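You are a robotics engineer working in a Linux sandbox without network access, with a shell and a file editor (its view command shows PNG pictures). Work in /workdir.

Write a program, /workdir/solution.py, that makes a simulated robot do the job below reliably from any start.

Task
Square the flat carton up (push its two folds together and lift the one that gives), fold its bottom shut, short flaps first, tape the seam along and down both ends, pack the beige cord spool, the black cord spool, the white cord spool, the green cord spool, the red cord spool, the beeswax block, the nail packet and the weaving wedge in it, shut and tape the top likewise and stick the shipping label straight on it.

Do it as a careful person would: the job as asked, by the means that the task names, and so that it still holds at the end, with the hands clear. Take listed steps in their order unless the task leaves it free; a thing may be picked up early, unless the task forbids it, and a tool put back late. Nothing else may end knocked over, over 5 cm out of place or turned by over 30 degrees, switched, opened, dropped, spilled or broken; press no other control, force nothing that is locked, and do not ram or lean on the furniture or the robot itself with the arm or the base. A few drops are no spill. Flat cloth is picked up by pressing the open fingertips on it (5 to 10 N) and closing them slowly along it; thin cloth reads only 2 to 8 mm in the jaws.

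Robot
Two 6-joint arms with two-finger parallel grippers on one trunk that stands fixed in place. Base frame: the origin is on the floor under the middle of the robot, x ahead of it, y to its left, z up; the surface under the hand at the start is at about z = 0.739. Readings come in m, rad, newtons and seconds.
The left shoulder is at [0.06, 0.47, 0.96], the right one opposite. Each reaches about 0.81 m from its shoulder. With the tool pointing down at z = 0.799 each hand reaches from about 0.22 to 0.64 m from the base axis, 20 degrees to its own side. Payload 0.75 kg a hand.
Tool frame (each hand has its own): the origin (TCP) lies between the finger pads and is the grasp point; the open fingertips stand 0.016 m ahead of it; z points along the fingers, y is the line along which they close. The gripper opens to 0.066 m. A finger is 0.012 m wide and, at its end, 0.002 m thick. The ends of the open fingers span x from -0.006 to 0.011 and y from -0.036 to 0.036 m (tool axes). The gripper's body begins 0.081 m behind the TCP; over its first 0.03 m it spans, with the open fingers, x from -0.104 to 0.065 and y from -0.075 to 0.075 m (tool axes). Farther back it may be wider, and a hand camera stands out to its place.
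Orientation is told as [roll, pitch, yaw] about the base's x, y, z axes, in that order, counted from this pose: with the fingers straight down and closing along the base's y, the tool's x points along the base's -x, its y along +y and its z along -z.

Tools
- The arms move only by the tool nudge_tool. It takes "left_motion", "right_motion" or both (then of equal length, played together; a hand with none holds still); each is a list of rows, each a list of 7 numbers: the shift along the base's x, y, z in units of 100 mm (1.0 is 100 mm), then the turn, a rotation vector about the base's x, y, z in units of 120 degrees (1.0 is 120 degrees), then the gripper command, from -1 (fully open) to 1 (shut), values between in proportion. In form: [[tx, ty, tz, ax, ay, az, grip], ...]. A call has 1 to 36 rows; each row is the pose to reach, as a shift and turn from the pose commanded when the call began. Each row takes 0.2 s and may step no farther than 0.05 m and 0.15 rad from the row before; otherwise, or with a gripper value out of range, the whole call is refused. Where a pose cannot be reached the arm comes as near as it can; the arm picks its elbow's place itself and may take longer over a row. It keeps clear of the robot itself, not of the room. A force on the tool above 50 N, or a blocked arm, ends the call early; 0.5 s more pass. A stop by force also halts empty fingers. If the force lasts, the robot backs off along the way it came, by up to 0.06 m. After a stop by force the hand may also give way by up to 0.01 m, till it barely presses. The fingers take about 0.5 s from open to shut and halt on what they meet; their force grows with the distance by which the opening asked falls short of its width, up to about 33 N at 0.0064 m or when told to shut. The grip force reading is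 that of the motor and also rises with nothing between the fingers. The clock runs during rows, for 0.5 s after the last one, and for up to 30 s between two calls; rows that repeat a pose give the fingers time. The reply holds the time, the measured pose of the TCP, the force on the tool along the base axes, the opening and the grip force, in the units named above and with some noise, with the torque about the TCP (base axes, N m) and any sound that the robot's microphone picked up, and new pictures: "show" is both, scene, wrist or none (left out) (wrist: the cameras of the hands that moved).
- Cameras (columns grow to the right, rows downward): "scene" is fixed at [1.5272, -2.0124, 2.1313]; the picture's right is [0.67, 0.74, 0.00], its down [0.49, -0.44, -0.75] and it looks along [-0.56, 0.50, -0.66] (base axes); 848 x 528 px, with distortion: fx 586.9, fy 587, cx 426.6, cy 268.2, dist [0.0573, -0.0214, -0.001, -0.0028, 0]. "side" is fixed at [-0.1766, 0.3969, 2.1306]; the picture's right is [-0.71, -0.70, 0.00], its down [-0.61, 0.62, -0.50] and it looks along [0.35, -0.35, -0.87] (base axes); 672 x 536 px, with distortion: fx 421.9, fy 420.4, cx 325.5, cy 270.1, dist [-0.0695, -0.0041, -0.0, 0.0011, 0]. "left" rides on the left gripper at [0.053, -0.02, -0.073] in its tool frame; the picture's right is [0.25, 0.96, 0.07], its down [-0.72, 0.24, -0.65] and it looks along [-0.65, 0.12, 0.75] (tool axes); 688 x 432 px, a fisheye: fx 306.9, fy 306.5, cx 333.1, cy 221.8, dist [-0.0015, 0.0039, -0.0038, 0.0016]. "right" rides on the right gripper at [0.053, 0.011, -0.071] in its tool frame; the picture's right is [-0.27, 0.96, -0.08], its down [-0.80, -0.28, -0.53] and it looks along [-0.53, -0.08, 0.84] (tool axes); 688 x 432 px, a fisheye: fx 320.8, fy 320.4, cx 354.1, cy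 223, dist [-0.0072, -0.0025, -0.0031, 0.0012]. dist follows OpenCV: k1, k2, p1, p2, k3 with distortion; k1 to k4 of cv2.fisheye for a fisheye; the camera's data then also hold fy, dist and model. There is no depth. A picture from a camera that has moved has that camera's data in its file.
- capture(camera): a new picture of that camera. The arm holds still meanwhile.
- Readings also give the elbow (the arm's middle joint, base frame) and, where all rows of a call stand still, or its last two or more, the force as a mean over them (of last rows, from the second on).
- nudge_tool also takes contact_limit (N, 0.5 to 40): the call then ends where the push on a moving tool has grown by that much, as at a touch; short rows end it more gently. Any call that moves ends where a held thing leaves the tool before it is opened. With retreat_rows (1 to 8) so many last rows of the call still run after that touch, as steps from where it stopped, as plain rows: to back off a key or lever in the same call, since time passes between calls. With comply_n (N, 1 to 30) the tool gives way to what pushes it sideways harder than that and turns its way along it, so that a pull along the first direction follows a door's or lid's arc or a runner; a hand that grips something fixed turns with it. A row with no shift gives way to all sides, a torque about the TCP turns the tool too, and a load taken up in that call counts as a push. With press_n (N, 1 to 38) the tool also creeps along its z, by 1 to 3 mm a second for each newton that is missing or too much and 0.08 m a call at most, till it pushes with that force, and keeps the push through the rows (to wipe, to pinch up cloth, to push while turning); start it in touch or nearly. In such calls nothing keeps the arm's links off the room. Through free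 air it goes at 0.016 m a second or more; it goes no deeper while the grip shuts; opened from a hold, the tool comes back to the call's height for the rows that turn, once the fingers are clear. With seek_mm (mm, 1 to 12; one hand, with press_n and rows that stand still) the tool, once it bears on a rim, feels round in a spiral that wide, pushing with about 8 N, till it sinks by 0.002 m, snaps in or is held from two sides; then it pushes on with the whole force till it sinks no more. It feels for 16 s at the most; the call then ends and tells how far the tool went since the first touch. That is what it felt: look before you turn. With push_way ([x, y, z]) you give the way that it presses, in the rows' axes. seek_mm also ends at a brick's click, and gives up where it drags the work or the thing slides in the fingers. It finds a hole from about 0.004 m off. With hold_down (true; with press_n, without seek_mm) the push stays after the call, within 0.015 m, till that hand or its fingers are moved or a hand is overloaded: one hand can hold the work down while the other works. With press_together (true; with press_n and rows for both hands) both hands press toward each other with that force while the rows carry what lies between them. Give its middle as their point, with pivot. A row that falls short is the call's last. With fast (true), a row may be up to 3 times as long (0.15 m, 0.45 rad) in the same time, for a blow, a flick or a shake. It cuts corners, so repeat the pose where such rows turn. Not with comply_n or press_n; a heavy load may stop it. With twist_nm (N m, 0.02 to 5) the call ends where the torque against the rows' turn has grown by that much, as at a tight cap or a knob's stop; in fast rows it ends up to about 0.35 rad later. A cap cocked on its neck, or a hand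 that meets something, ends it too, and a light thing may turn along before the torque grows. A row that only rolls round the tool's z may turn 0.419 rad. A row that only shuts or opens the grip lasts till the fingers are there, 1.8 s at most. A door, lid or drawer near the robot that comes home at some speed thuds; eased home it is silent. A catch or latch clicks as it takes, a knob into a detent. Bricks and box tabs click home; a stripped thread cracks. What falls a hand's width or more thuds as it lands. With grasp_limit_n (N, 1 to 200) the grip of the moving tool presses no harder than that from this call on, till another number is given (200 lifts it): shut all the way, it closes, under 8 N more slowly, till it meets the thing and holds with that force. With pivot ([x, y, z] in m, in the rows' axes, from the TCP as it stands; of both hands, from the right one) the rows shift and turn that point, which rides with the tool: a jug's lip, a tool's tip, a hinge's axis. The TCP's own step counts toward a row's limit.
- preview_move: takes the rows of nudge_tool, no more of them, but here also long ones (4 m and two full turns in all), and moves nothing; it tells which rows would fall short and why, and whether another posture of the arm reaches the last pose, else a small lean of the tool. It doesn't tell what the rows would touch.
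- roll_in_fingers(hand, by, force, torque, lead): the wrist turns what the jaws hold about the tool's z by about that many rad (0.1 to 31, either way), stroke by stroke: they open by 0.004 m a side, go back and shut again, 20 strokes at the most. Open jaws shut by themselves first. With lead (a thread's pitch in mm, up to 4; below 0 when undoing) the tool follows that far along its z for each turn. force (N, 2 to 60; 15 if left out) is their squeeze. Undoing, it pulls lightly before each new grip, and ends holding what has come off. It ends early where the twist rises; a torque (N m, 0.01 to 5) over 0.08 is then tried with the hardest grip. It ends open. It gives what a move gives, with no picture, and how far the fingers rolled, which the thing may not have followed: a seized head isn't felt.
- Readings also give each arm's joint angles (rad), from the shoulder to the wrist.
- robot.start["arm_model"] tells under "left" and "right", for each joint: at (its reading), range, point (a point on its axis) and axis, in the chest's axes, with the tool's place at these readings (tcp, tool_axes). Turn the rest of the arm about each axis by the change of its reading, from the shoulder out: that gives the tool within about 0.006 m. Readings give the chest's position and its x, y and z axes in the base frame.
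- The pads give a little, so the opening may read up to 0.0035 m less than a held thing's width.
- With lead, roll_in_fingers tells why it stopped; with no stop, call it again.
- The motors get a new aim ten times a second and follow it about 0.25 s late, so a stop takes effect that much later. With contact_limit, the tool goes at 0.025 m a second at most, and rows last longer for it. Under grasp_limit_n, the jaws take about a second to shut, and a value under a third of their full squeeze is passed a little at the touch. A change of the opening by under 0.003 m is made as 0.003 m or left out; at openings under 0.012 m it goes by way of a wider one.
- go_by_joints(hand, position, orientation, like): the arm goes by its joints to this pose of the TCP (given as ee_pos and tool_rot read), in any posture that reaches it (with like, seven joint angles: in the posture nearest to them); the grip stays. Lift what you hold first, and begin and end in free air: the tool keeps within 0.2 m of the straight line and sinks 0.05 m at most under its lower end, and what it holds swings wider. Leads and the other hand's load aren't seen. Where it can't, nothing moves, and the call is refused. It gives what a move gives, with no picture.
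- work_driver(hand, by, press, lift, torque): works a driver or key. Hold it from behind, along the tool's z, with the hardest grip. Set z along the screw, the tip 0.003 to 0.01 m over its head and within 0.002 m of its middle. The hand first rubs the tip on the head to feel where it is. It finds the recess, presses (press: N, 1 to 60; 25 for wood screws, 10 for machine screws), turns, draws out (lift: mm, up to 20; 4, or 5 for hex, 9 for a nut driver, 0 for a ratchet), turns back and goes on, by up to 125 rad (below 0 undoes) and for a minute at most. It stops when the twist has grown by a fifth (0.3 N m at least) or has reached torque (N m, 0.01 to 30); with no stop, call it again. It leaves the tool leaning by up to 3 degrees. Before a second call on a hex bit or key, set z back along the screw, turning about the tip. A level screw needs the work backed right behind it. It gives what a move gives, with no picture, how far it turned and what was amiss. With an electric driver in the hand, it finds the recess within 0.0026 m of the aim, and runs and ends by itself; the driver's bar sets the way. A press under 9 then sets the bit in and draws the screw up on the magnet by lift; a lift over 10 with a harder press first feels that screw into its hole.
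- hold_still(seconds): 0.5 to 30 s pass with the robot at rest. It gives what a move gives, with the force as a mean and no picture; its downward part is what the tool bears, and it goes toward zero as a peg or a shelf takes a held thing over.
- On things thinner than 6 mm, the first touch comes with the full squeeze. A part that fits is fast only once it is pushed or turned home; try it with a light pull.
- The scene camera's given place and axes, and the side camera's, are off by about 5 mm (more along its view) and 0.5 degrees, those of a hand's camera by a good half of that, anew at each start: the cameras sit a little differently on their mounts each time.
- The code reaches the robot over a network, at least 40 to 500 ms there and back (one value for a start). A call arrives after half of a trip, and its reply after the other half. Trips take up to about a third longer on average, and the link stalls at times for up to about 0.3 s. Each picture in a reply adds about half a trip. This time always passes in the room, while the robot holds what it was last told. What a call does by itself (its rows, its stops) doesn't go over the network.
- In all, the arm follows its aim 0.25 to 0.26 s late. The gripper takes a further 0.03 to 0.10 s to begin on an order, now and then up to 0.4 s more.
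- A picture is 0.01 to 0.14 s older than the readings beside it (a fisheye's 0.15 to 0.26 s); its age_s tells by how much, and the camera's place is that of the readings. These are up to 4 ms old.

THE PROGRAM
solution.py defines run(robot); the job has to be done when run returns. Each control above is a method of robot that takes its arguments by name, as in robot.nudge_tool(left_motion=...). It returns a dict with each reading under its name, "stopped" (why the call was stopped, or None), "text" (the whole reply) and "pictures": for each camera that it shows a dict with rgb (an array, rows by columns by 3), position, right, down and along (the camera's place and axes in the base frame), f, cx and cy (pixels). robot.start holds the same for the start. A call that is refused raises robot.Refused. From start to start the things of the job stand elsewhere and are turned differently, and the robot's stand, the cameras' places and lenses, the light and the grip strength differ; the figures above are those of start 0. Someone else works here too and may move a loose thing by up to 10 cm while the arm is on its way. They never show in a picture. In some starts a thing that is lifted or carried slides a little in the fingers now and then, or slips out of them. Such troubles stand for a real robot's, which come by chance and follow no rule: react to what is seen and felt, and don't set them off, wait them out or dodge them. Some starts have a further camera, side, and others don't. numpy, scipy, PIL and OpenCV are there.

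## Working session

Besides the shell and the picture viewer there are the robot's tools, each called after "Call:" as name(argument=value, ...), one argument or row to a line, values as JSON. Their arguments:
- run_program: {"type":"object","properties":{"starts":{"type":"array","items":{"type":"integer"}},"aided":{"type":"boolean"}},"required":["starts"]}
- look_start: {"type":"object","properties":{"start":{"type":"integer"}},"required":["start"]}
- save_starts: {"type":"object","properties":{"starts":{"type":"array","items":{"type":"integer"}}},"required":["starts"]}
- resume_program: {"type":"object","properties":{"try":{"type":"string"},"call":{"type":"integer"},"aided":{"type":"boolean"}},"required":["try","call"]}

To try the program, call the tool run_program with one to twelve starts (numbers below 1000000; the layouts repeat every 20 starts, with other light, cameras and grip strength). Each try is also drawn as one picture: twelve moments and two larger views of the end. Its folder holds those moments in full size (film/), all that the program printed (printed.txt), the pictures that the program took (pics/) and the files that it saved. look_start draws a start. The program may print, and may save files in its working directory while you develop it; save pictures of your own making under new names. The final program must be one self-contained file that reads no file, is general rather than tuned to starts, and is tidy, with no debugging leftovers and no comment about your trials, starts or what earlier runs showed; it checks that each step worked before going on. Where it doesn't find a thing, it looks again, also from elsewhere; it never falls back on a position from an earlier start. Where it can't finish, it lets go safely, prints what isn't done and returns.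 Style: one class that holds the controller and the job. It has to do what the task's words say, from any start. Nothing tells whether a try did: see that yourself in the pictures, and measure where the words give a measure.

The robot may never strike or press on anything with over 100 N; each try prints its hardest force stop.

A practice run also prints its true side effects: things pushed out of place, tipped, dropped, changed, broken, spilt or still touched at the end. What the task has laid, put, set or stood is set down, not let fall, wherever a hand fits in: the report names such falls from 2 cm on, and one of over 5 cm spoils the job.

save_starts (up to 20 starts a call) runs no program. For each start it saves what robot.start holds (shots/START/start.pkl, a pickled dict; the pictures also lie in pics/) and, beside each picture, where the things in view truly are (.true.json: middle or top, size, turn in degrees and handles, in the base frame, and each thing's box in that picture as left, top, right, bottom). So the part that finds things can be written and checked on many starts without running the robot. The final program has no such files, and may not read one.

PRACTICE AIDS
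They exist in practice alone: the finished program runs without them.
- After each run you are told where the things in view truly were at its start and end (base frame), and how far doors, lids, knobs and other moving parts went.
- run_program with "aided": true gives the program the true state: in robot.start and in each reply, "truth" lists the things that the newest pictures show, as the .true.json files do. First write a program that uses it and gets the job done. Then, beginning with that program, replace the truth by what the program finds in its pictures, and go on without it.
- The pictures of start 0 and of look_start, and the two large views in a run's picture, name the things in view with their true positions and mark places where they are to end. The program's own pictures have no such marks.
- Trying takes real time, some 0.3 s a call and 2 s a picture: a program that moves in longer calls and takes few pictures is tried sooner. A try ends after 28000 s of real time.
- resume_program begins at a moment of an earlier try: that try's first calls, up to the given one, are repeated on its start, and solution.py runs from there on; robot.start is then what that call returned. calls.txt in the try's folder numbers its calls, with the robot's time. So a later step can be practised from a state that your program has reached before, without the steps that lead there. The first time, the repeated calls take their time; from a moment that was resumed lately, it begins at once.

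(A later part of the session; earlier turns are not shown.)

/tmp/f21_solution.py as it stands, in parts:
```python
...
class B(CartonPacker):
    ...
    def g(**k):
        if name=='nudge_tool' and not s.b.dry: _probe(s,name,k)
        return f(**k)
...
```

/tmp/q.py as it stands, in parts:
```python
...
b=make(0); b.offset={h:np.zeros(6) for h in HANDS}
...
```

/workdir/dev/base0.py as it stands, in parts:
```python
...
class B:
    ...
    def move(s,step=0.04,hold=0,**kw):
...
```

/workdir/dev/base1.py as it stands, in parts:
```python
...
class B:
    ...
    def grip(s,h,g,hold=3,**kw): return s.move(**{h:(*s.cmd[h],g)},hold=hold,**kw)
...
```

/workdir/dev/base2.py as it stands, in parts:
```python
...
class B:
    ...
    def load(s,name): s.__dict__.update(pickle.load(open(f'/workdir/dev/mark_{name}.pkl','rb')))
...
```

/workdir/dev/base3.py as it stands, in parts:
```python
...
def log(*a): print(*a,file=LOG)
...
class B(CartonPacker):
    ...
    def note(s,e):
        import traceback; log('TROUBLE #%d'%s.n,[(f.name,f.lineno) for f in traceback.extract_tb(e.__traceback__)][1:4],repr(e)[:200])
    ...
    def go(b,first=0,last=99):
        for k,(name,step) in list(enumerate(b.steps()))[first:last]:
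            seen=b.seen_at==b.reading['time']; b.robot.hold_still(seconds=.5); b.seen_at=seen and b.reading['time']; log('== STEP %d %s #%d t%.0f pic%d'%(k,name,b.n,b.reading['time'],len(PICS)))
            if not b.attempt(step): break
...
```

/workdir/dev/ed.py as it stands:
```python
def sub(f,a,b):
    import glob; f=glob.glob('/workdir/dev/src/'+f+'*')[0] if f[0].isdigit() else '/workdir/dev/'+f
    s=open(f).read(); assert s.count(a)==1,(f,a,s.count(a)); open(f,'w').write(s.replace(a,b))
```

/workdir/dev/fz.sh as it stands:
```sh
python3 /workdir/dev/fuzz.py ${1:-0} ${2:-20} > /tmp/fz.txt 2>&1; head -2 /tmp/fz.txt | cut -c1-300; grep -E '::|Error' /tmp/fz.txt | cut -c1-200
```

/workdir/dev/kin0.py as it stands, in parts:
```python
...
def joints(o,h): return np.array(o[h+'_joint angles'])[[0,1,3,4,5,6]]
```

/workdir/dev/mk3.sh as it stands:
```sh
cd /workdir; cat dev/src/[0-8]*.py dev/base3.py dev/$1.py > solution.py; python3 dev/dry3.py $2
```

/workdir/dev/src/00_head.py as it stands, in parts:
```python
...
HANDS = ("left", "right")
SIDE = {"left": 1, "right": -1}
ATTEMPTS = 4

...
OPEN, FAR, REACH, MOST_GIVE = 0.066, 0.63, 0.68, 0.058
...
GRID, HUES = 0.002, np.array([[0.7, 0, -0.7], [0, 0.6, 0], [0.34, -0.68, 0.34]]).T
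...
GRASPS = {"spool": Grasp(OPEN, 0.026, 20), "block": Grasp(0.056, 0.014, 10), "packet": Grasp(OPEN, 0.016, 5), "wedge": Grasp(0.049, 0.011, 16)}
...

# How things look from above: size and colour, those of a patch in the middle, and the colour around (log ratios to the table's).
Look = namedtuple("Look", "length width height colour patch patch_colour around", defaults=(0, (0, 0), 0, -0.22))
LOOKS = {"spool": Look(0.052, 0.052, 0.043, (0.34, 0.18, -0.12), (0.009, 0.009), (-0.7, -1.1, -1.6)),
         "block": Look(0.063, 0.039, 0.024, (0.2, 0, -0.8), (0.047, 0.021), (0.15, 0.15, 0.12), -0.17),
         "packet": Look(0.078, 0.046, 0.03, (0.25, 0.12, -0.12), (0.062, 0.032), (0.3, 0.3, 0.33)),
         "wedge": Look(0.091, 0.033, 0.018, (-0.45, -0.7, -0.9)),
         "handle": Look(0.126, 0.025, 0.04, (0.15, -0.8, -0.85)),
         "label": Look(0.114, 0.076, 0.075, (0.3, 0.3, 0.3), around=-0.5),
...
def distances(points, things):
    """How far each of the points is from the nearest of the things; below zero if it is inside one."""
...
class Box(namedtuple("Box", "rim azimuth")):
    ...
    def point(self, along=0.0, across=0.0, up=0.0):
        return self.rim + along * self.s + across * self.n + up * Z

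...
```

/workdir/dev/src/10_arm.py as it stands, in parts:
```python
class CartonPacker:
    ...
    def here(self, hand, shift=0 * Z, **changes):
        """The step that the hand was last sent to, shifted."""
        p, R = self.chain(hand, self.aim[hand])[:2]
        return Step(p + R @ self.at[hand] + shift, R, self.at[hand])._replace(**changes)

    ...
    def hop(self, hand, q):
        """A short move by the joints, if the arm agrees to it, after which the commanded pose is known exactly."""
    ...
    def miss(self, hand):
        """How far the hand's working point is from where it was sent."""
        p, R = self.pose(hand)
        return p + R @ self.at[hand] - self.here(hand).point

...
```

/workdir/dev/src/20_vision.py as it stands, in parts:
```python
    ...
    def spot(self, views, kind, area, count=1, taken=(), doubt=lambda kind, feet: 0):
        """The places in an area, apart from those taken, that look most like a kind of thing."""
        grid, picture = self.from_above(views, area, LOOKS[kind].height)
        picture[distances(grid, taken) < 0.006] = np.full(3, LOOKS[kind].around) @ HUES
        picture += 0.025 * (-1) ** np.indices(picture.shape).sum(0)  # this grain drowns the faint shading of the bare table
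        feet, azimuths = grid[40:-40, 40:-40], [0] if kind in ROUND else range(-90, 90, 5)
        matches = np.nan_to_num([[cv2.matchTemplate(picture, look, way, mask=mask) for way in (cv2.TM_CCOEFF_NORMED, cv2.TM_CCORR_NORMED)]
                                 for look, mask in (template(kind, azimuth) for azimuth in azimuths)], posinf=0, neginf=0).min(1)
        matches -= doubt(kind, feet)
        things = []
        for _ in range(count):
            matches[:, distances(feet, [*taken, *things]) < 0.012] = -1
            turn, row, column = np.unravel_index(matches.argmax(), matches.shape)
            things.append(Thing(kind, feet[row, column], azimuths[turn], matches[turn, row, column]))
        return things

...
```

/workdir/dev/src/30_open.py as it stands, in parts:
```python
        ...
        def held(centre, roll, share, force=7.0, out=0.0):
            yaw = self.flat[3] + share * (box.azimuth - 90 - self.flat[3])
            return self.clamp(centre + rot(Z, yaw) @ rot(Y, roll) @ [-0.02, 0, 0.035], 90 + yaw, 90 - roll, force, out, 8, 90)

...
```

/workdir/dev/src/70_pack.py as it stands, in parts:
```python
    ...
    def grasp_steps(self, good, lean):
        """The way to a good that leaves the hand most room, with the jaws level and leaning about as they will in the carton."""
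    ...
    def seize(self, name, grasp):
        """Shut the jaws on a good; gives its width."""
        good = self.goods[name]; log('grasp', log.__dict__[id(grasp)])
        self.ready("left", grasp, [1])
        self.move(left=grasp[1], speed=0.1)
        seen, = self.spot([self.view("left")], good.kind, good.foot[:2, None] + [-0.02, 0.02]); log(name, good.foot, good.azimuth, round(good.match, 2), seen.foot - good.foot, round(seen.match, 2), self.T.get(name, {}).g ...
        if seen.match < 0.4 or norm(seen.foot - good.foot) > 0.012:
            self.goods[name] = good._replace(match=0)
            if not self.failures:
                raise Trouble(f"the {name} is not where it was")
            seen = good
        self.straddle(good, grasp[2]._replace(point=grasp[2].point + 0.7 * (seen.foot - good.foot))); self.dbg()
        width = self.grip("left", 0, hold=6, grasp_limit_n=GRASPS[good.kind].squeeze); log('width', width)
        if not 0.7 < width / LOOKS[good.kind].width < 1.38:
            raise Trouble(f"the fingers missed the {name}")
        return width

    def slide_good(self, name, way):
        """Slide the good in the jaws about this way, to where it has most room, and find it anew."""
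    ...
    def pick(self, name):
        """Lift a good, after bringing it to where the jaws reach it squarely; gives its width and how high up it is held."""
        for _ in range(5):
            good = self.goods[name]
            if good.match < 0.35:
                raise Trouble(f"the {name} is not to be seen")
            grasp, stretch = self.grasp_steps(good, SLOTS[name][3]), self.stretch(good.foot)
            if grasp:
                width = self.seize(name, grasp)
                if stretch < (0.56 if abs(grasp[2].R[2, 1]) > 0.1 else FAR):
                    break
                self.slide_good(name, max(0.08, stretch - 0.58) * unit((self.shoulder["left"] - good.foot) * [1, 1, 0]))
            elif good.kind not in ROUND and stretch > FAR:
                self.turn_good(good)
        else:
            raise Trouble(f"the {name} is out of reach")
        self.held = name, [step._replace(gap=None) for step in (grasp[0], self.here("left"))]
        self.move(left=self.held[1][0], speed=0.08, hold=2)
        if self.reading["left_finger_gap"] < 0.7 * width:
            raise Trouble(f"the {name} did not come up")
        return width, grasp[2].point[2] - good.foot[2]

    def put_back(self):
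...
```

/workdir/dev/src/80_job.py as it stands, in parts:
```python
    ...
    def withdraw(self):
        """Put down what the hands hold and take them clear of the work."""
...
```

```bash
cd /workdir && grep -n 'failures' dev/src/*.py | cut -c1-170; python3 - <<'E'
import sys; sys.path.insert(0,'dev')
from ed import sub
sub('00','ATTEMPTS = 4','ATTEMPTS = 6')
sub('00','''# How things look from above: size and colour, those of a patch in the middle, and the colour around (log ratios to the table's).
Look = namedtuple("Look", "length width height colour patch patch_colour around", defaults=(0, (0, 0), 0, -0.22))''','''# How things look from above: size and colour, those of a patch in the middle, the colour around, and the deepest shade that counts.
# The colours are log ratios to the table's.
Look = namedtuple("Look", "length width height colour patch patch_colour around shade", defaults=(0, (0, 0), 0, -0.22, -9))''')
sub('00','(0.062, 0.032), (0.3, 0.3, 0.33)),','(0.062, 0.032), (0.3, 0.3, 0.33), shade=-0.27),')
sub('20','''        picture[distances(grid, taken) < 0.006] = np.full(3, LOOKS[kind].around) @ HUES
''','''        picture[distances(grid, taken) < 0.006] = np.full(3, LOOKS[kind].around) @ HUES
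        picture[..., 1] = np.maximum(picture[..., 1], LOOKS[kind].shade * HUES[1, 1])
''')
sub('70','''        width = self.grip("left", 0, hold=6, grasp_limit_n=GRASPS[good.kind].squeeze); log('width', width)
''','''        width = self.grip("left", 0, hold=6, grasp_limit_n=GRASPS[good.kind].squeeze); log('width', width)
        for _ in range(3):
            if width > 1.15 * LOOKS[good.kind].width:  # a fingertip that rests on the table halts the jaws
                self.move(left=self.here("left", 0.004 * Z))
                width = self.grip("left", 0, hold=6); log('width', width, self.reading["left_wrist_force"], self.miss("left"))
''')
sub('70','''        return width, grasp[2].point[2] - good.foot[2]
''','''        return width, self.held[1][1].point[2] - good.foot[2]
''')
E
cat > dev/h5.py <<'E'
def exp(b):
    if b.dry: return
    b.robot.hold_still(seconds=.5); b.__dict__.update(pickle.load(open('/workdir/dev/s157.pkl','rb')))
    for h in HANDS: b.aim[h]=b.joints(h); b.hop(h,b.aim[h])
    b.withdraw(); b.goods_in_doubt=False
    b.go(11,13)
E
sh dev/mk3.sh h5 0 | tail -3
```

```text
dev/src/10_arm.py:7:        self.opening, self.failures = 2, 0
dev/src/20_vision.py:24:            self.swing(hand, q + np.array([0.06 * np.sin(2 * self.failures), -0.025 * self.failures, 0, 0, 0, 0]))
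dev/src/20_vision.py:188:        if match < 0.85 - 0.05 * self.failures:
dev/src/30_open.py:54:            if match > 0.65 - 0.04 * self.failures:
dev/src/30_open.py:72:        lift = np.array([self.miss(hand)[2] for hand in HANDS]) + 0.001 * np.sin(self.failures * np.array([1, 2]))
dev/src/30_open.py:133:        if self.failures:
dev/src/40_flaps.py:5:        if self.flaps.max() < 30 and (self.failures or not self.bottom_is_up()):
dev/src/70_pack.py:48:            if not self.failures:
dev/src/75_label.py:51:        if self.failures and self.label_is_on():
dev/src/80_job.py:24:        for self.failures in range(ATTEMPTS):
dev/src/80_job.py:26:                if self.failures:
dry END 0
```

```bash
cd /workdir && cat > dev/h5.py <<'E'
def exp(b):
    if b.dry: return
    b.robot.hold_still(seconds=.5); b.__dict__.update(pickle.load(open('/workdir/dev/s157.pkl','rb')))
    for h in HANDS: b.aim[h]=b.joints(h); b.hop(h,b.aim[h])
    b.withdraw(); n='nail packet'; g=b.goods[n]
    try:
        b.goods[n]=g._replace(foot=g.foot-.004*Z); log('LOW',b.seize(n,b.grasp_steps(b.goods[n],-7)))
    except Trouble as t: b.note(t)
    b.goods[n]=g; b.grip('left',OPEN); b.withdraw(); b.goods_in_doubt=False
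    b.go(11,13)
E
sh dev/mk3.sh h5 0 | tail -3
```

```text
dry END 0
```

Call:
resume_program(
  try="112_start157",
  call=569,
  aided=true,
)

```text
start 157: the program ran to its end; ended at 1541 s after 122 calls; force stops 0; side effects: none; picture: runs/116_start157/film.png
truly, at the start (base frame, m): flat carton middle [0.448, 0.102, 0.732], turned -88.0 degrees; beige cord spool middle [0.343, 0.377, 0.753], turned -72.0 degrees; flat carton inside top [0.404, 0.101, 0.819], turned -88.0 degrees; black cord spool middle [0.349, 0.31, 0.753], turned -29.0 degrees; white cord spool middle [0.423, 0.391, 0.753], turned -26.0 degrees; green cord spool middle [0.437, 0.324, 0.753], turned 62.0 degrees; red cord spool middle [0.498, 0.412, 0.753], turned 132.0 degrees; beeswax block middle [0.507, 0.332, 0.742], turned -86.0 degrees; nail packet middle [0.62, 0.389, 0.744], turned -92.0 degrees; weaving wedge middle [0.61, 0.284, 0.74], turned -77.0 degrees; shipping label middle [0.61, -0.278, 0.805], turned -88.0 degrees; flat carton back bottom flap middle [0.36, -0.071, 0.742], turned to 0.0 degrees (shut 90.0, open 0.0); flat carton front bottom flap middle [0.354, 0.099, 0.732], turned to 0.0 degrees (shut 90.0, open 0.0); flat carton left bottom flap middle [0.357, 0.135, 0.739], turned to 0.0 degrees (shut 90.0, open 0.0); flat carton back wall middle [0.453, -0.068, 0.742], turned to 178.0 degrees (shut 90.0, open 0.0); flat carton left wall middle [0.447, 0.137, 0.739], turned to 2.0 degrees (shut 90.0, open 0.0)
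truly, at the end (base frame, m): flat carton middle [0.441, 0.097, 0.783], turned -62.0 degrees; beige cord spool middle [0.366, -0.039, 0.76], turned -71.0 degrees; flat carton inside top [0.364, 0.057, 0.738], turned -62.0 degrees; black cord spool middle [0.447, -0.001, 0.76], turned -93.0 degrees; white cord spool middle [0.27, 0.104, 0.76], turned 133.0 degrees; green cord spool middle [0.363, 0.147, 0.76], turned 10.0 degrees; red cord spool middle [0.41, 0.091, 0.756], turned 112.0 degrees; beeswax block middle [0.392, 0.021, 0.749], turned -64.0 degrees; nail packet middle [0.325, 0.045, 0.75], turned -59.0 degrees; weaving wedge middle [0.328, 0.035, 0.774], turned -62.0 degrees; shipping label middle [0.61, -0.278, 0.805], turned -88.0 degrees; flat carton left top flap middle [0.309, 0.161, 0.873], turned to 1.0 degrees (shut 90.0, open 0.0); flat carton front top flap middle [0.441, 0.097, 0.876], turned to 0.5 degrees (shut 90.0, open 0.0); flat carton left wall middle [0.309, 0.162, 0.783], turned to 87.7 degrees (shut 90.0, open 0.0); flat carton back top flap middle [0.29, 0.011, 0.876], turned to 0.5 degrees (shut 90.0, open 0.0); flat carton left bottom flap middle [0.33, 0.124, 0.736], turned to 89.8 degrees (shut 90.0, open 0.0)
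truly, parts that move: flat carton back bottom flap turns from 90 (shut) to 0 (open) degrees: 0 at the start, 0 to 90.1 on the way, 90.1 at the end; flat carton front bottom flap turns from 90 (shut) to 0 (open) degrees: 0 at the start, 0 to 90.1 on the way, 90.1 at the end; flat carton left bottom flap turns from 90 (shut) to 0 (open) degrees: 0 at the start, 0 to 89.8 on the way, 89.8 at the end; flat carton back wall turns from 90 (shut) to 0 (open) degrees: 178 at the start, 92.3 to 178 on the way, 92.3 at the end; flat carton left wall turns from 90 (shut) to 0 (open) degrees: 2 at the start, 2 to 87.7 on the way, 87.7 at the end; flat carton front top flap turns from 90 (shut) to 0 (open) degrees: 0.5 at the start, 0.5 to 0.5 on the way, 0.5 at the end; flat carton left top flap turns from 90 (shut) to 0 (open) degrees: 1 at the start, 1 to 1 on the way, 1 at the end; flat carton right top flap turns from 90 (shut) to 0 (open) degrees: 0 at the start, 0 to 0 on the way, 0 at the end
```

```bash
cd /workdir; cp dev/final_v8.py solution.py; cut -c1-220 runs/116_start157/log.txt
```

```text
grasp (0, 8, -8, np.float64(16.43848516902491))
nail packet [0.676 0.424 0.727] -80 0.43 [ 0.    -0.002  0.004] 0.4 [0.674, 0.422, 0.744] -81.0
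#26 L1345 l [-3  0  1] r [0 0 1] 90 [0.364, 0.057, 0.738] -62.0 
width 0.0636
width 0.0444 [-1.1, 0.8, -0.4] [-0.002 -0.001 -0.002]
LOW 0.0444
== STEP 11 pack the nail packet #43 t1398 pic1
grasp (0, 8, -8, np.float64(16.43848516902491))
nail packet [0.676 0.424 0.731] -80 0.43 [-0.002 -0.002  0.   ] 0.42 [0.673, 0.422, 0.744] -81.0
#54 L1345 l [-3  0 -1] r [0 2 0] 90 [0.364, 0.057, 0.738] -62.0 
width 0.06
width 0.0444 [13.9, -1.1, -0.3] [-0.003 -0.001 -0.004]
DRAW [-0.08   0.006  0.   ]
grasp (0, 0, -8, 16.0)
nail packet [0.59  0.428 0.731] -85 0.54 [0.002 0.    0.   ] 0.4 [0.593, 0.428, 0.744] -81.0
#89 L1345 l [-1 -1 -2] r [0 2 0] 90 [0.364, 0.057, 0.738] -62.0 lW=88
width 0.0441
#95 L1439 l [ 0  3 -6] r [0 1 0] 90 [0.364, 0.057, 0.738] -62.0 bW=92
#97 L1448 l [ 0  1 -4] r [0 1 0] 90 [0.364, 0.057, 0.738] -62.0 bW=92
   [0.364, 0.057] -62.0 bei(-85,-43,28;0) bla(-90,46,28;0) whi(85,-60,28;0) gre(79,41,28;0) red(8,56,24;0) bee(-44,7,17;0) nai(7,-42,18;3)
== STEP 12 pack the weaving wedge #101 t1508 pic10
grasp (0, 0, -8, np.float64(11.627741985991321))
weaving wedge [0.604 0.288 0.731] -75 0.78 [0.004 0.    0.   ] 0.73 [0.61, 0.284, 0.74] -77.0
#111 L1345 l [0 1 0] r [0 1 0] 90 [0.364, 0.057, 0.738] -62.0 lW=88
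width 0.0267
#117 L1439 l [ 1  1 -4] r [0 1 0] 90 [0.364, 0.057, 0.738] -62.0 bW=92
#119 L1448 l [ 0  1 -4] r [0 1 0] 90 [0.364, 0.057, 0.738] -62.0 bW=92
   [0.364, 0.057] -62.0 bei(-85,-43,28;0) bla(-90,46,28;0) whi(85,-60,28;0) gre(79,41,28;0) red(8,56,24;0) bee(-44,7,17;0) nai(7,-40,18;3) wea(-2,-42,42;3)
END 122
```

```bash
cd /workdir && python3 - <<'E'
import sys; sys.path.insert(0,'dev')
from ed import sub
sub('20','0.85 - 0.05 * self.failures','0.85 - 0.03 * self.failures')
sub('30','0.65 - 0.04 * self.failures','0.65 - 0.03 * self.failures')
E
python3 dev/final.py && cp solution.py dev/final_v9.py && rm -rf dev/old/src_v9 && cp -r dev/src dev/old/src_v9; diff dev/final_v8.py solution.py | cut -c1-170; sh dev/fz.sh 10 14; cmp solution.py dev/final_v9.py && python3 -c "import solution" && echo ok
```

```text
unused [] [] lines 1565 longest 150 semicolons 0
18c18
< ATTEMPTS = 4
---
> ATTEMPTS = 6
82,83c82,84
< # How things look from above: size and colour, those of a patch in the middle, and the colour around (log ratios to the table's).
< Look = namedtuple("Look", "length width height colour patch patch_colour around", defaults=(0, (0, 0), 0, -0.22))
---
> # How things look from above: size and colour, those of a patch in the middle, the colour around, and the deepest shade that counts.
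> # The colours are log ratios to the table's.
> Look = namedtuple("Look", "length width height colour patch patch_colour around shade", defaults=(0, (0, 0), 0, -0.22, -9))
86c87
<          "packet": Look(0.078, 0.046, 0.03, (0.25, 0.12, -0.12), (0.062, 0.032), (0.3, 0.3, 0.33)),
---
>          "packet": Look(0.078, 0.046, 0.03, (0.25, 0.12, -0.12), (0.062, 0.032), (0.3, 0.3, 0.33), shade=-0.27),
572a574
>         picture[..., 1] = np.maximum(picture[..., 1], LOOKS[kind].shade * HUES[1, 1])
710c712
<         if match < 0.85 - 0.05 * self.failures:
---
>         if match < 0.85 - 0.03 * self.failures:
810c812
<             if match > 0.65 - 0.04 * self.failures:
---
>             if match > 0.65 - 0.03 * self.failures:
1343a1346,1349
>         for _ in range(3):
>             if width > 1.15 * LOOKS[good.kind].width:  # a fingertip that rests on the table halts the jaws
>                 self.move(left=self.here("left", 0.004 * Z))
>                 width = self.grip("left", 0, hold=6)
1392c1398
<         return width, grasp[2].point[2] - good.foot[2]
---
>         return width, self.held[1][1].point[2] - good.foot[2]

ok
```

Call:
run_program(
  starts=[158,159,160,161,162,163,164,165,166,167,168,169],
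)

```text
start 158: the program ran to its end; ended at 1954 s after 790 calls; force stops 0; side effects: none; picture: runs/117_start158/film.png
truly, at the start (base frame, m): flat carton middle [0.432, 0.081, 0.733], turned -92.0 degrees; beige cord spool middle [0.328, 0.402, 0.753], turned -60.0 degrees; flat carton inside top [0.388, 0.083, 0.82], turned -92.0 degrees; black cord spool middle [0.336, 0.299, 0.753], turned -45.0 degrees; white cord spool middle [0.418, 0.398, 0.753], turned -22.0 degrees; green cord spool middle [0.422, 0.289, 0.753], turned 73.0 degrees; red cord spool middle [0.511, 0.417, 0.753], turned 92.0 degrees; beeswax block middle [0.492, 0.315, 0.743], turned -77.0 degrees; nail packet middle [0.59, 0.45, 0.747], turned -105.0 degrees; weaving wedge middle [0.571, 0.282, 0.741], turned -97.0 degrees; shipping label middle [0.567, -0.31, 0.806], turned -92.0 degrees; flat carton back bottom flap middle [0.332, -0.085, 0.743], turned to 0.0 degrees (shut 90.0, open 0.0); flat carton front bottom flap middle [0.338, 0.084, 0.733], turned to 0.0 degrees (shut 90.0, open 0.0); flat carton left bottom flap middle [0.344, 0.119, 0.74], turned to 0.0 degrees (shut 90.0, open 0.0); flat carton back wall middle [0.426, -0.089, 0.743], turned to 178.0 degrees (shut 90.0, open 0.0); flat carton left wall middle [0.434, 0.116, 0.74], turned to 2.0 degrees (shut 90.0, open 0.0)
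truly, at the end (base frame, m): flat carton middle [0.476, 0.009, 0.784], turned -71.0 degrees; beige cord spool middle [0.373, -0.1, 0.761], turned -112.0 degrees; flat carton inside top [0.394, -0.019, 0.739], turned -71.0 degrees; black cord spool middle [0.466, -0.075, 0.761], turned -54.0 degrees; white cord spool middle [0.322, 0.054, 0.761], turned -79.0 degrees; green cord spool middle [0.409, 0.077, 0.761], turned 2.0 degrees; red cord spool middle [0.433, 0.016, 0.759], turned 22.0 degrees; beeswax block middle [0.413, -0.053, 0.75], turned -72.0 degrees; nail packet middle [0.346, -0.028, 0.753], turned 109.0 degrees; weaving wedge middle [0.349, -0.036, 0.786], turned -70.0 degrees; shipping label middle [0.358, -0.036, 0.836], turned 19.0 degrees; flat carton back top flap middle [0.353, -0.033, 0.834], turned to 90.2 degrees (shut 90.0, open 0.0); flat carton left top flap middle [0.369, 0.056, 0.831], turned to 89.9 degrees (shut 90.0, open 0.0); flat carton right top flap middle [0.419, -0.093, 0.831], turned to 89.9 degrees (shut 90.0, open 0.0); flat carton left wall middle [0.355, 0.096, 0.784], turned to 89.9 degrees (shut 90.0, open 0.0); flat carton back wall middle [0.312, -0.047, 0.784], turned to 90.1 degrees (shut 90.0, open 0.0)
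truly, parts that move: flat carton back bottom flap turns from 90 (shut) to 0 (open) degrees: 0 at the start, 0 to 90.3 on the way, 90 at the end; flat carton front bottom flap turns from 90 (shut) to 0 (open) degrees: 0 at the start, 0 to 90.3 on the way, 90 at the end; flat carton left bottom flap turns from 90 (shut) to 0 (open) degrees: 0 at the start, 0 to 98.2 on the way, 89.7 at the end; flat carton back wall turns from 90 (shut) to 0 (open) degrees: 178 at the start, 45 to 178 on the way, 90.1 at the end; flat carton left wall turns from 90 (shut) to 0 (open) degrees: 2 at the start, 2 to 135 on the way, 89.9 at the end; flat carton right bottom flap turns from 90 (shut) to 0 (open) degrees: -0 at the start, -0 to 99.3 on the way, 89.7 at the end; flat carton back top flap turns from 90 (shut) to 0 (open) degrees: 0 at the start, -1.6 to 90.3 on the way, 90.2 at the end; flat carton front top flap turns from 90 (shut) to 0 (open) degrees: 0 at the start, -2.1 to 90.3 on the way, 90.1 at the end
Trouble: the beige cord spool is not where it was

start 159: the program ran to its end; ended at 1768 s after 735 calls; force stops 0; side effects: none; picture: runs/117_start159/film.png
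truly, at the start (base frame, m): flat carton middle [0.426, 0.099, 0.743], turned -92.0 degrees; beige cord spool middle [0.325, 0.405, 0.761], turned -103.0 degrees; flat carton inside top [0.381, 0.101, 0.83], turned -92.0 degrees; black cord spool middle [0.327, 0.335, 0.761], turned -42.0 degrees; white cord spool middle [0.502, 0.392, 0.761], turned 16.0 degrees; green cord spool middle [0.397, 0.327, 0.761], turned 51.0 degrees; red cord spool middle [0.427, 0.414, 0.761], turned 113.0 degrees; beeswax block middle [0.476, 0.323, 0.753], turned -72.0 degrees; nail packet middle [0.595, 0.42, 0.756], turned -71.0 degrees; weaving wedge middle [0.624, 0.248, 0.751], turned -93.0 degrees; shipping label middle [0.56, -0.292, 0.817], turned -92.0 degrees; flat carton back bottom flap middle [0.325, -0.067, 0.753], turned to 0.0 degrees (shut 90.0, open 0.0); flat carton front bottom flap middle [0.332, 0.103, 0.743], turned to 0.0 degrees (shut 90.0, open 0.0); flat carton back wall middle [0.419, -0.071, 0.753], turned to 178.0 degrees (shut 90.0, open 0.0); flat carton left bottom flap middle [0.337, 0.138, 0.75], turned to 0.0 degrees (shut 90.0, open 0.0); flat carton right bottom flap middle [0.327, -0.102, 0.746], turned to -0.0 degrees (shut 90.0, open 0.0)
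truly, at the end (base frame, m): beige cord spool middle [0.383, -0.118, 0.768], turned -131.0 degrees; flat carton inside top [0.395, -0.027, 0.749], turned -71.0 degrees; black cord spool middle [0.467, -0.087, 0.768], turned -112.0 degrees; white cord spool middle [0.326, 0.043, 0.768], turned -60.0 degrees; red cord spool middle [0.435, 0.011, 0.767], turned 56.0 degrees; nail packet middle [0.352, -0.034, 0.762], turned -71.0 degrees; shipping label middle [0.36, -0.047, 0.847], turned 20.0 degrees; flat carton left top flap middle [0.369, 0.047, 0.841], turned to 89.9 degrees (shut 90.0, open 0.0); flat carton back top flap middle [0.354, -0.042, 0.844], turned to 90.2 degrees (shut 90.0, open 0.0); flat carton right top flap middle [0.421, -0.102, 0.841], turned to 89.9 degrees (shut 90.0, open 0.0); flat carton left wall middle [0.354, 0.087, 0.794], turned to 89.7 degrees (shut 90.0, open 0.0); flat carton back wall middle [0.313, -0.057, 0.794], turned to 90.3 degrees (shut 90.0, open 0.0); flat carton front top flap middle [0.436, -0.013, 0.844], turned to 90.1 degrees (shut 90.0, open 0.0); flat carton right wall middle [0.435, -0.143, 0.794], turned to 89.7 degrees (shut 90.0, open 0.0)
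truly, parts that move: flat carton back bottom flap turns from 90 (shut) to 0 (open) degrees: 0 at the start, 0 to 90.3 on the way, 90.1 at the end; flat carton front bottom flap turns from 90 (shut) to 0 (open) degrees: 0 at the start, 0 to 90.3 on the way, 90 at the end; flat carton back wall turns from 90 (shut) to 0 (open) degrees: 178 at the start, 45 to 178 on the way, 90.3 at the end; flat carton left bottom flap turns from 90 (shut) to 0 (open) degrees: 0 at the start, 0 to 100.7 on the way, 89.7 at the end; flat carton right bottom flap turns from 90 (shut) to 0 (open) degrees: -0 at the start, -0 to 98.6 on the way, 89.7 at the end; flat carton left wall turns from 90 (shut) to 0 (open) degrees: 2 at the start, 2 to 135 on the way, 89.7 at the end; flat carton back top flap turns from 90 (shut) to 0 (open) degrees: 0 at the start, -2.1 to 90.3 on the way, 90.2 at the end; flat carton front top flap turns from 90 (shut) to 0 (open) degrees: 0 at the start, -2.2 to 90.3 on the way, 90.1 at the end

start 160: the program ran to its end; ended at 1911 s after 732 calls; force stops 0; side effects: none; picture: runs/117_start160/film.png
truly, at the start (base frame, m): flat carton middle [0.435, 0.1, 0.741], turned -93.0 degrees; beige cord spool middle [0.423, 0.411, 0.761], turned -72.0 degrees; flat carton inside top [0.39, 0.102, 0.828], turned -93.0 degrees; black cord spool middle [0.318, 0.325, 0.761], turned -52.0 degrees; white cord spool middle [0.34, 0.416, 0.761], turned 34.0 degrees; green cord spool middle [0.618, 0.433, 0.761], turned 58.0 degrees; red cord spool middle [0.554, 0.403, 0.761], turned 98.0 degrees; beeswax block middle [0.501, 0.32, 0.751], turned -81.0 degrees; nail packet middle [0.411, 0.338, 0.755], turned -13.0 degrees; weaving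 wedge middle [0.619, 0.325, 0.749], turned -83.0 degrees; shipping label middle [0.565, -0.292, 0.814], turned -93.0 degrees; flat carton back bottom flap middle [0.332, -0.065, 0.751], turned to 0.0 degrees (shut 90.0, open 0.0); flat carton front bottom flap middle [0.341, 0.105, 0.741], turned to 0.0 degrees (shut 90.0, open 0.0); flat carton left bottom flap middle [0.347, 0.14, 0.748], turned to 0.0 degrees (shut 90.0, open 0.0); flat carton back wall middle [0.426, -0.07, 0.751], turned to 178.0 degrees (shut 90.0, open 0.0); flat carton left wall middle [0.436, 0.135, 0.748], turned to 2.0 degrees (shut 90.0, open 0.0)
truly, at the end (base frame, m): beige cord spool middle [0.384, -0.1, 0.769], turned -26.0 degrees; flat carton inside top [0.398, -0.01, 0.747], turned -67.0 degrees; white cord spool middle [0.32, 0.053, 0.769], turned -11.0 degrees; green cord spool middle [0.407, 0.088, 0.769], turned -85.0 degrees; red cord spool middle [0.441, 0.024, 0.767], turned 36.0 degrees; beeswax block middle [0.419, -0.038, 0.758], turned 109.0 degrees; weaving wedge middle [0.361, -0.029, 0.786], turned -64.0 degrees; shipping label middle [0.362, -0.033, 0.844], turned 23.0 degrees; flat carton left top flap middle [0.368, 0.062, 0.838], turned to 89.9 degrees (shut 90.0, open 0.0); flat carton back top flap middle [0.358, -0.029, 0.842], turned to 90.2 degrees (shut 90.0, open 0.0); flat carton right top flap middle [0.428, -0.084, 0.838], turned to 89.9 degrees (shut 90.0, open 0.0); flat carton left wall middle [0.351, 0.101, 0.791], turned to 89.0 degrees (shut 90.0, open 0.0); flat carton back wall middle [0.318, -0.046, 0.791], turned to 91.0 degrees (shut 90.0, open 0.0); flat carton front top flap middle [0.438, 0.007, 0.842], turned to 90.1 degrees (shut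 90.0, open 0.0); flat carton right wall middle [0.445, -0.123, 0.791], turned to 89.0 degrees (shut 90.0, open 0.0)
truly, parts that move: flat carton back bottom flap turns from 90 (shut) to 0 (open) degrees: 0 at the start, 0 to 90.3 on the way, 90 at the end; flat carton front bottom flap turns from 90 (shut) to 0 (open) degrees: 0 at the start, 0 to 90.3 on the way, 90 at the end; flat carton left bottom flap turns from 90 (shut) to 0 (open) degrees: 0 at the start, 0 to 97.7 on the way, 89.7 at the end; flat carton back wall turns from 90 (shut) to 0 (open) degrees: 178 at the start, 45 to 178 on the way, 91 at the end; flat carton left wall turns from 90 (shut) to 0 (open) degrees: 2 at the start, 2 to 135 on the way, 89 at the end; flat carton right bottom flap turns from 90 (shut) to 0 (open) degrees: -0 at the start, -0 to 96.4 on the way, 89.7 at the end; flat carton back top flap turns from 90 (shut) to 0 (open) degrees: 0 at the start, -6.7 to 90.3 on the way, 90.2 at the end; flat carton front top flap turns from 90 (shut) to 0 (open) degrees: 0 at the start, -5.8 to 90.3 on the way, 90.1 at the end

start 161: the program ran to its end; ended at 1929 s after 733 calls; force stops 0; side effects: none; picture: runs/117_start161/film.png
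truly, at the start (base frame, m): flat carton middle [0.407, 0.149, 0.74], turned -83.0 degrees; beige cord spool middle [0.403, 0.549, 0.758], turned -68.0 degrees; flat carton inside top [0.363, 0.143, 0.826], turned -83.0 degrees; black cord spool middle [0.303, 0.372, 0.758], turned -58.0 degrees; white cord spool middle [0.389, 0.441, 0.758], turned -18.0 degrees; green cord spool middle [0.403, 0.374, 0.758], turned 76.0 degrees; red cord spool middle [0.668, 0.443, 0.758], turned 150.0 degrees; beeswax block middle [0.477, 0.328, 0.75], turned -76.0 degrees; nail packet middle [0.533, 0.479, 0.754], turned -126.0 degrees; weaving wedge middle [0.568, 0.336, 0.748], turned -125.0 degrees; shipping label middle [0.706, -0.262, 0.813], turned -66.0 degrees; flat carton back bottom flap middle [0.335, -0.031, 0.749], turned to 0.0 degrees (shut 90.0, open 0.0); flat carton front bottom flap middle [0.314, 0.137, 0.74], turned to 0.0 degrees (shut 90.0, open 0.0); flat carton left bottom flap middle [0.314, 0.173, 0.747], turned to 0.0 degrees (shut 90.0, open 0.0); flat carton back wall middle [0.428, -0.02, 0.749], turned to 178.0 degrees (shut 90.0, open 0.0); flat carton left wall middle [0.403, 0.184, 0.747], turned to 2.0 degrees (shut 90.0, open 0.0)
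truly, at the end (base frame, m): flat carton middle [0.473, 0.012, 0.79], turned -69.0 degrees; beige cord spool middle [0.381, -0.109, 0.765], turned -122.0 degrees; black cord spool middle [0.466, -0.076, 0.765], turned -74.0 degrees; white cord spool middle [0.319, 0.052, 0.765], turned -147.0 degrees; green cord spool middle [0.403, 0.085, 0.765], turned 26.0 degrees; beeswax block middle [0.413, -0.045, 0.757], turned -69.0 degrees; weaving wedge middle [0.346, -0.024, 0.785], turned 110.0 degrees; shipping label middle [0.354, -0.037, 0.843], turned 23.0 degrees; flat carton back top flap middle [0.351, -0.036, 0.841], turned to 90.2 degrees (shut 90.0, open 0.0); flat carton left top flap middle [0.363, 0.053, 0.837], turned to 89.9 degrees (shut 90.0, open 0.0); flat carton right top flap middle [0.42, -0.093, 0.837], turned to 89.9 degrees (shut 90.0, open 0.0); flat carton left wall middle [0.348, 0.094, 0.79], turned to 89.9 degrees (shut 90.0, open 0.0); flat carton back wall middle [0.311, -0.052, 0.79], turned to 90.1 degrees (shut 90.0, open 0.0); flat carton front top flap middle [0.433, -0.004, 0.841], turned to 90.1 degrees (shut 90.0, open 0.0); flat carton right wall middle [0.436, -0.133, 0.79], turned to 89.9 degrees (shut 90.0, open 0.0)
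truly, parts that move: flat carton back bottom flap turns from 90 (shut) to 0 (open) degrees: 0 at the start, 0 to 90.3 on the way, 90 at the end; flat carton front bottom flap turns from 90 (shut) to 0 (open) degrees: 0 at the start, 0 to 90.3 on the way, 90 at the end; flat carton left bottom flap turns from 90 (shut) to 0 (open) degrees: 0 at the start, 0 to 100.7 on the way, 89.7 at the end; flat carton back wall turns from 90 (shut) to 0 (open) degrees: 178 at the start, 45 to 178 on the way, 90.1 at the end; flat carton left wall turns from 90 (shut) to 0 (open) degrees: 2 at the start, 2 to 135 on the way, 89.9 at the end; flat carton right bottom flap turns from 90 (shut) to 0 (open) degrees: -0 at the start, -0 to 96.6 on the way, 89.7 at the end; flat carton back top flap turns from 90 (shut) to 0 (open) degrees: 0 at the start, -3 to 90.3 on the way, 90.2 at the end; flat carton front top flap turns from 90 (shut) to 0 (open) degrees: 0 at the start, -2.6 to 90.3 on the way, 90.1 at the end

start 162: the program ran to its end; ended at 2067 s after 796 calls; force stops 0; side effects: none; picture: runs/117_start162/film.png
truly, at the start (base frame, m): flat carton middle [0.433, 0.137, 0.74], turned -85.0 degrees; beige cord spool middle [0.271, 0.438, 0.76], turned -102.0 degrees; flat carton inside top [0.389, 0.133, 0.827], turned -85.0 degrees; black cord spool middle [0.302, 0.352, 0.76], turned -36.0 degrees; white cord spool middle [0.383, 0.455, 0.76], turned 33.0 degrees; green cord spool middle [0.412, 0.342, 0.76], turned 84.0 degrees; red cord spool middle [0.45, 0.45, 0.76], turned 97.0 degrees; beeswax block middle [0.571, 0.39, 0.75], turned 93.0 degrees; nail packet middle [0.496, 0.368, 0.754], turned 106.0 degrees; weaving wedge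 middle [0.524, 0.504, 0.748], turned -103.0 degrees; shipping label middle [0.616, -0.234, 0.813], turned -85.0 degrees; flat carton back bottom flap middle [0.354, -0.04, 0.75], turned to 0.0 degrees (shut 90.0, open 0.0); flat carton front bottom flap middle [0.34, 0.129, 0.74], turned to 0.0 degrees (shut 90.0, open 0.0); flat carton left bottom flap middle [0.341, 0.164, 0.747], turned to 0.0 degrees (shut 90.0, open 0.0); flat carton back wall middle [0.448, -0.032, 0.75], turned to 178.0 degrees (shut 90.0, open 0.0); flat carton left wall middle [0.43, 0.172, 0.747], turned to 2.0 degrees (shut 90.0, open 0.0)
truly, at the end (base frame, m): beige cord spool middle [0.373, -0.103, 0.767], turned -76.0 degrees; flat carton inside top [0.39, -0.02, 0.746], turned -70.0 degrees; black cord spool middle [0.463, -0.071, 0.767], turned -21.0 degrees; white cord spool middle [0.315, 0.049, 0.768], turned -26.0 degrees; green cord spool middle [0.4, 0.082, 0.768], turned 29.0 degrees; red cord spool middle [0.423, 0.019, 0.766], turned 65.0 degrees; beeswax block middle [0.409, -0.044, 0.756], turned 108.0 degrees; nail packet middle [0.342, -0.034, 0.759], turned 108.0 degrees; weaving wedge middle [0.344, -0.031, 0.785], turned 110.0 degrees; shipping label middle [0.352, -0.038, 0.843], turned 20.0 degrees; flat carton back top flap middle [0.349, -0.036, 0.841], turned to 90.1 degrees (shut 90.0, open 0.0); flat carton left top flap middle [0.363, 0.053, 0.838], turned to 89.9 degrees (shut 90.0, open 0.0); flat carton right top flap middle [0.418, -0.094, 0.838], turned to 89.9 degrees (shut 90.0, open 0.0); flat carton left wall middle [0.347, 0.094, 0.791], turned to 89.7 degrees (shut 90.0, open 0.0); flat carton back wall middle [0.309, -0.051, 0.791], turned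 to 90.3 degrees (shut 90.0, open 0.0); flat carton front top flap middle [0.431, -0.005, 0.841], turned to 90.1 degrees (shut 90.0, open 0.0)
truly, parts that move: flat carton back bottom flap turns from 90 (shut) to 0 (open) degrees: 0 at the start, 0 to 90.3 on the way, 90 at the end; flat carton front bottom flap turns from 90 (shut) to 0 (open) degrees: 0 at the start, 0 to 90.3 on the way, 90 at the end; flat carton left bottom flap turns from 90 (shut) to 0 (open) degrees: 0 at the start, 0 to 100.5 on the way, 89.7 at the end; flat carton back wall turns from 90 (shut) to 0 (open) degrees: 178 at the start, 45 to 178 on the way, 90.3 at the end; flat carton left wall turns from 90 (shut) to 0 (open) degrees: 2 at the start, 2 to 135 on the way, 89.7 at the end; flat carton right bottom flap turns from 90 (shut) to 0 (open) degrees: -0 at the start, -0 to 96.3 on the way, 89.7 at the end; flat carton back top flap turns from 90 (shut) to 0 (open) degrees: 0 at the start, -3.5 to 90.3 on the way, 90.1 at the end; flat carton front top flap turns from 90 (shut) to 0 (open) degrees: 0 at the start, -3 to 90.3 on the way, 90.1 at the end
Trouble: stopped in row 9 (left hand): the held thing left the tool; the commanded pose is now the measured one

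start 163: the program ran to its end; ended at 2155 s after 830 calls; force stops 1, the hardest at 50 N; side effects: none; picture: runs/117_start163/film.png
truly, at the start (base frame, m): flat carton middle [0.458, 0.104, 0.744], turned -97.0 degrees; beige cord spool middle [0.557, 0.399, 0.763], turned -100.0 degrees; flat carton inside top [0.414, 0.11, 0.831], turned -97.0 degrees; black cord spool middle [0.459, 0.385, 0.763], turned -62.0 degrees; white cord spool middle [0.329, 0.388, 0.763], turned 26.0 degrees; green cord spool middle [0.421, 0.277, 0.763], turned 36.0 degrees; red cord spool middle [0.537, 0.479, 0.763], turned 126.0 degrees; beeswax block middle [0.622, 0.322, 0.754], turned 97.0 degrees; nail packet middle [0.423, 0.511, 0.758], turned 27.0 degrees; weaving wedge middle [0.517, 0.281, 0.753], turned 91.0 degrees; shipping label middle [0.635, -0.277, 0.818], turned -101.0 degrees; flat carton back bottom flap middle [0.343, -0.052, 0.754], turned to 0.0 degrees (shut 90.0, open 0.0); flat carton back wall middle [0.436, -0.064, 0.754], turned to 178.0 degrees (shut 90.0, open 0.0); flat carton front bottom flap middle [0.365, 0.116, 0.744], turned to 0.0 degrees (shut 90.0, open 0.0); flat carton left bottom flap middle [0.373, 0.15, 0.751], turned to 0.0 degrees (shut 90.0, open 0.0); flat carton left wall middle [0.462, 0.139, 0.751], turned to 2.0 degrees (shut 90.0, open 0.0)
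truly, at the end (base frame, m): flat carton middle [0.477, 0.018, 0.795], turned -69.0 degrees; beige cord spool middle [0.379, -0.11, 0.77], turned -135.0 degrees; flat carton inside top [0.396, -0.013, 0.75], turned -69.0 degrees; black cord spool middle [0.475, -0.07, 0.77], turned -136.0 degrees; white cord spool middle [0.318, 0.044, 0.77], turned -6.0 degrees; green cord spool middle [0.415, 0.072, 0.77], turned -30.0 degrees; red cord spool middle [0.436, 0.018, 0.768], turned 60.0 degrees; beeswax block middle [0.416, -0.052, 0.761], turned 110.0 degrees; nail packet middle [0.355, -0.029, 0.765], turned -70.0 degrees; weaving wedge middle [0.352, -0.031, 0.792], turned 109.0 degrees; shipping label middle [0.36, -0.032, 0.848], turned 21.0 degrees; flat carton left top flap middle [0.369, 0.06, 0.842], turned to 89.9 degrees (shut 90.0, open 0.0); flat carton back top flap middle [0.356, -0.03, 0.845], turned to 90.2 degrees (shut 90.0, open 0.0); flat carton right top flap middle [0.425, -0.087, 0.842], turned to 89.9 degrees (shut 90.0, open 0.0); flat carton left wall middle [0.353, 0.1, 0.795], turned to 89.4 degrees (shut 90.0, open 0.0); flat carton back wall middle [0.316, -0.046, 0.795], turned to 90.6 degrees (shut 90.0, open 0.0)
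truly, parts that move: flat carton back bottom flap turns from 90 (shut) to 0 (open) degrees: 0 at the start, 0 to 90.3 on the way, 90 at the end; flat carton back wall turns from 90 (shut) to 0 (open) degrees: 178 at the start, 45 to 178 on the way, 90.6 at the end; flat carton front bottom flap turns from 90 (shut) to 0 (open) degrees: 0 at the start, 0 to 90.3 on the way, 90 at the end; flat carton left bottom flap turns from 90 (shut) to 0 (open) degrees: 0 at the start, 0 to 98 on the way, 89.7 at the end; flat carton left wall turns from 90 (shut) to 0 (open) degrees: 2 at the start, 2 to 135 on the way, 89.4 at the end; flat carton right bottom flap turns from 90 (shut) to 0 (open) degrees: -0 at the start, -0 to 98.4 on the way, 89.7 at the end; flat carton back top flap turns from 90 (shut) to 0 (open) degrees: 0 at the start, -5.2 to 90.3 on the way, 90.2 at the end; flat carton front top flap turns from 90 (shut) to 0 (open) degrees: 0 at the start, -5.9 to 90.3 on the way, 90.1 at the end
Trouble: stopped in row 11 (left hand): the force on the tool passed its limit at 50 N (the readings are from after the stop); the commanded pose is now the measured one
Trouble: the white cord spool is not where it was

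start 164: the program ran to its end; ended at 2027 s after 769 calls; force stops 0; side effects: mo nails broken; nail packet was let fall 2 cm into its place; picture: runs/117_start164/film.png
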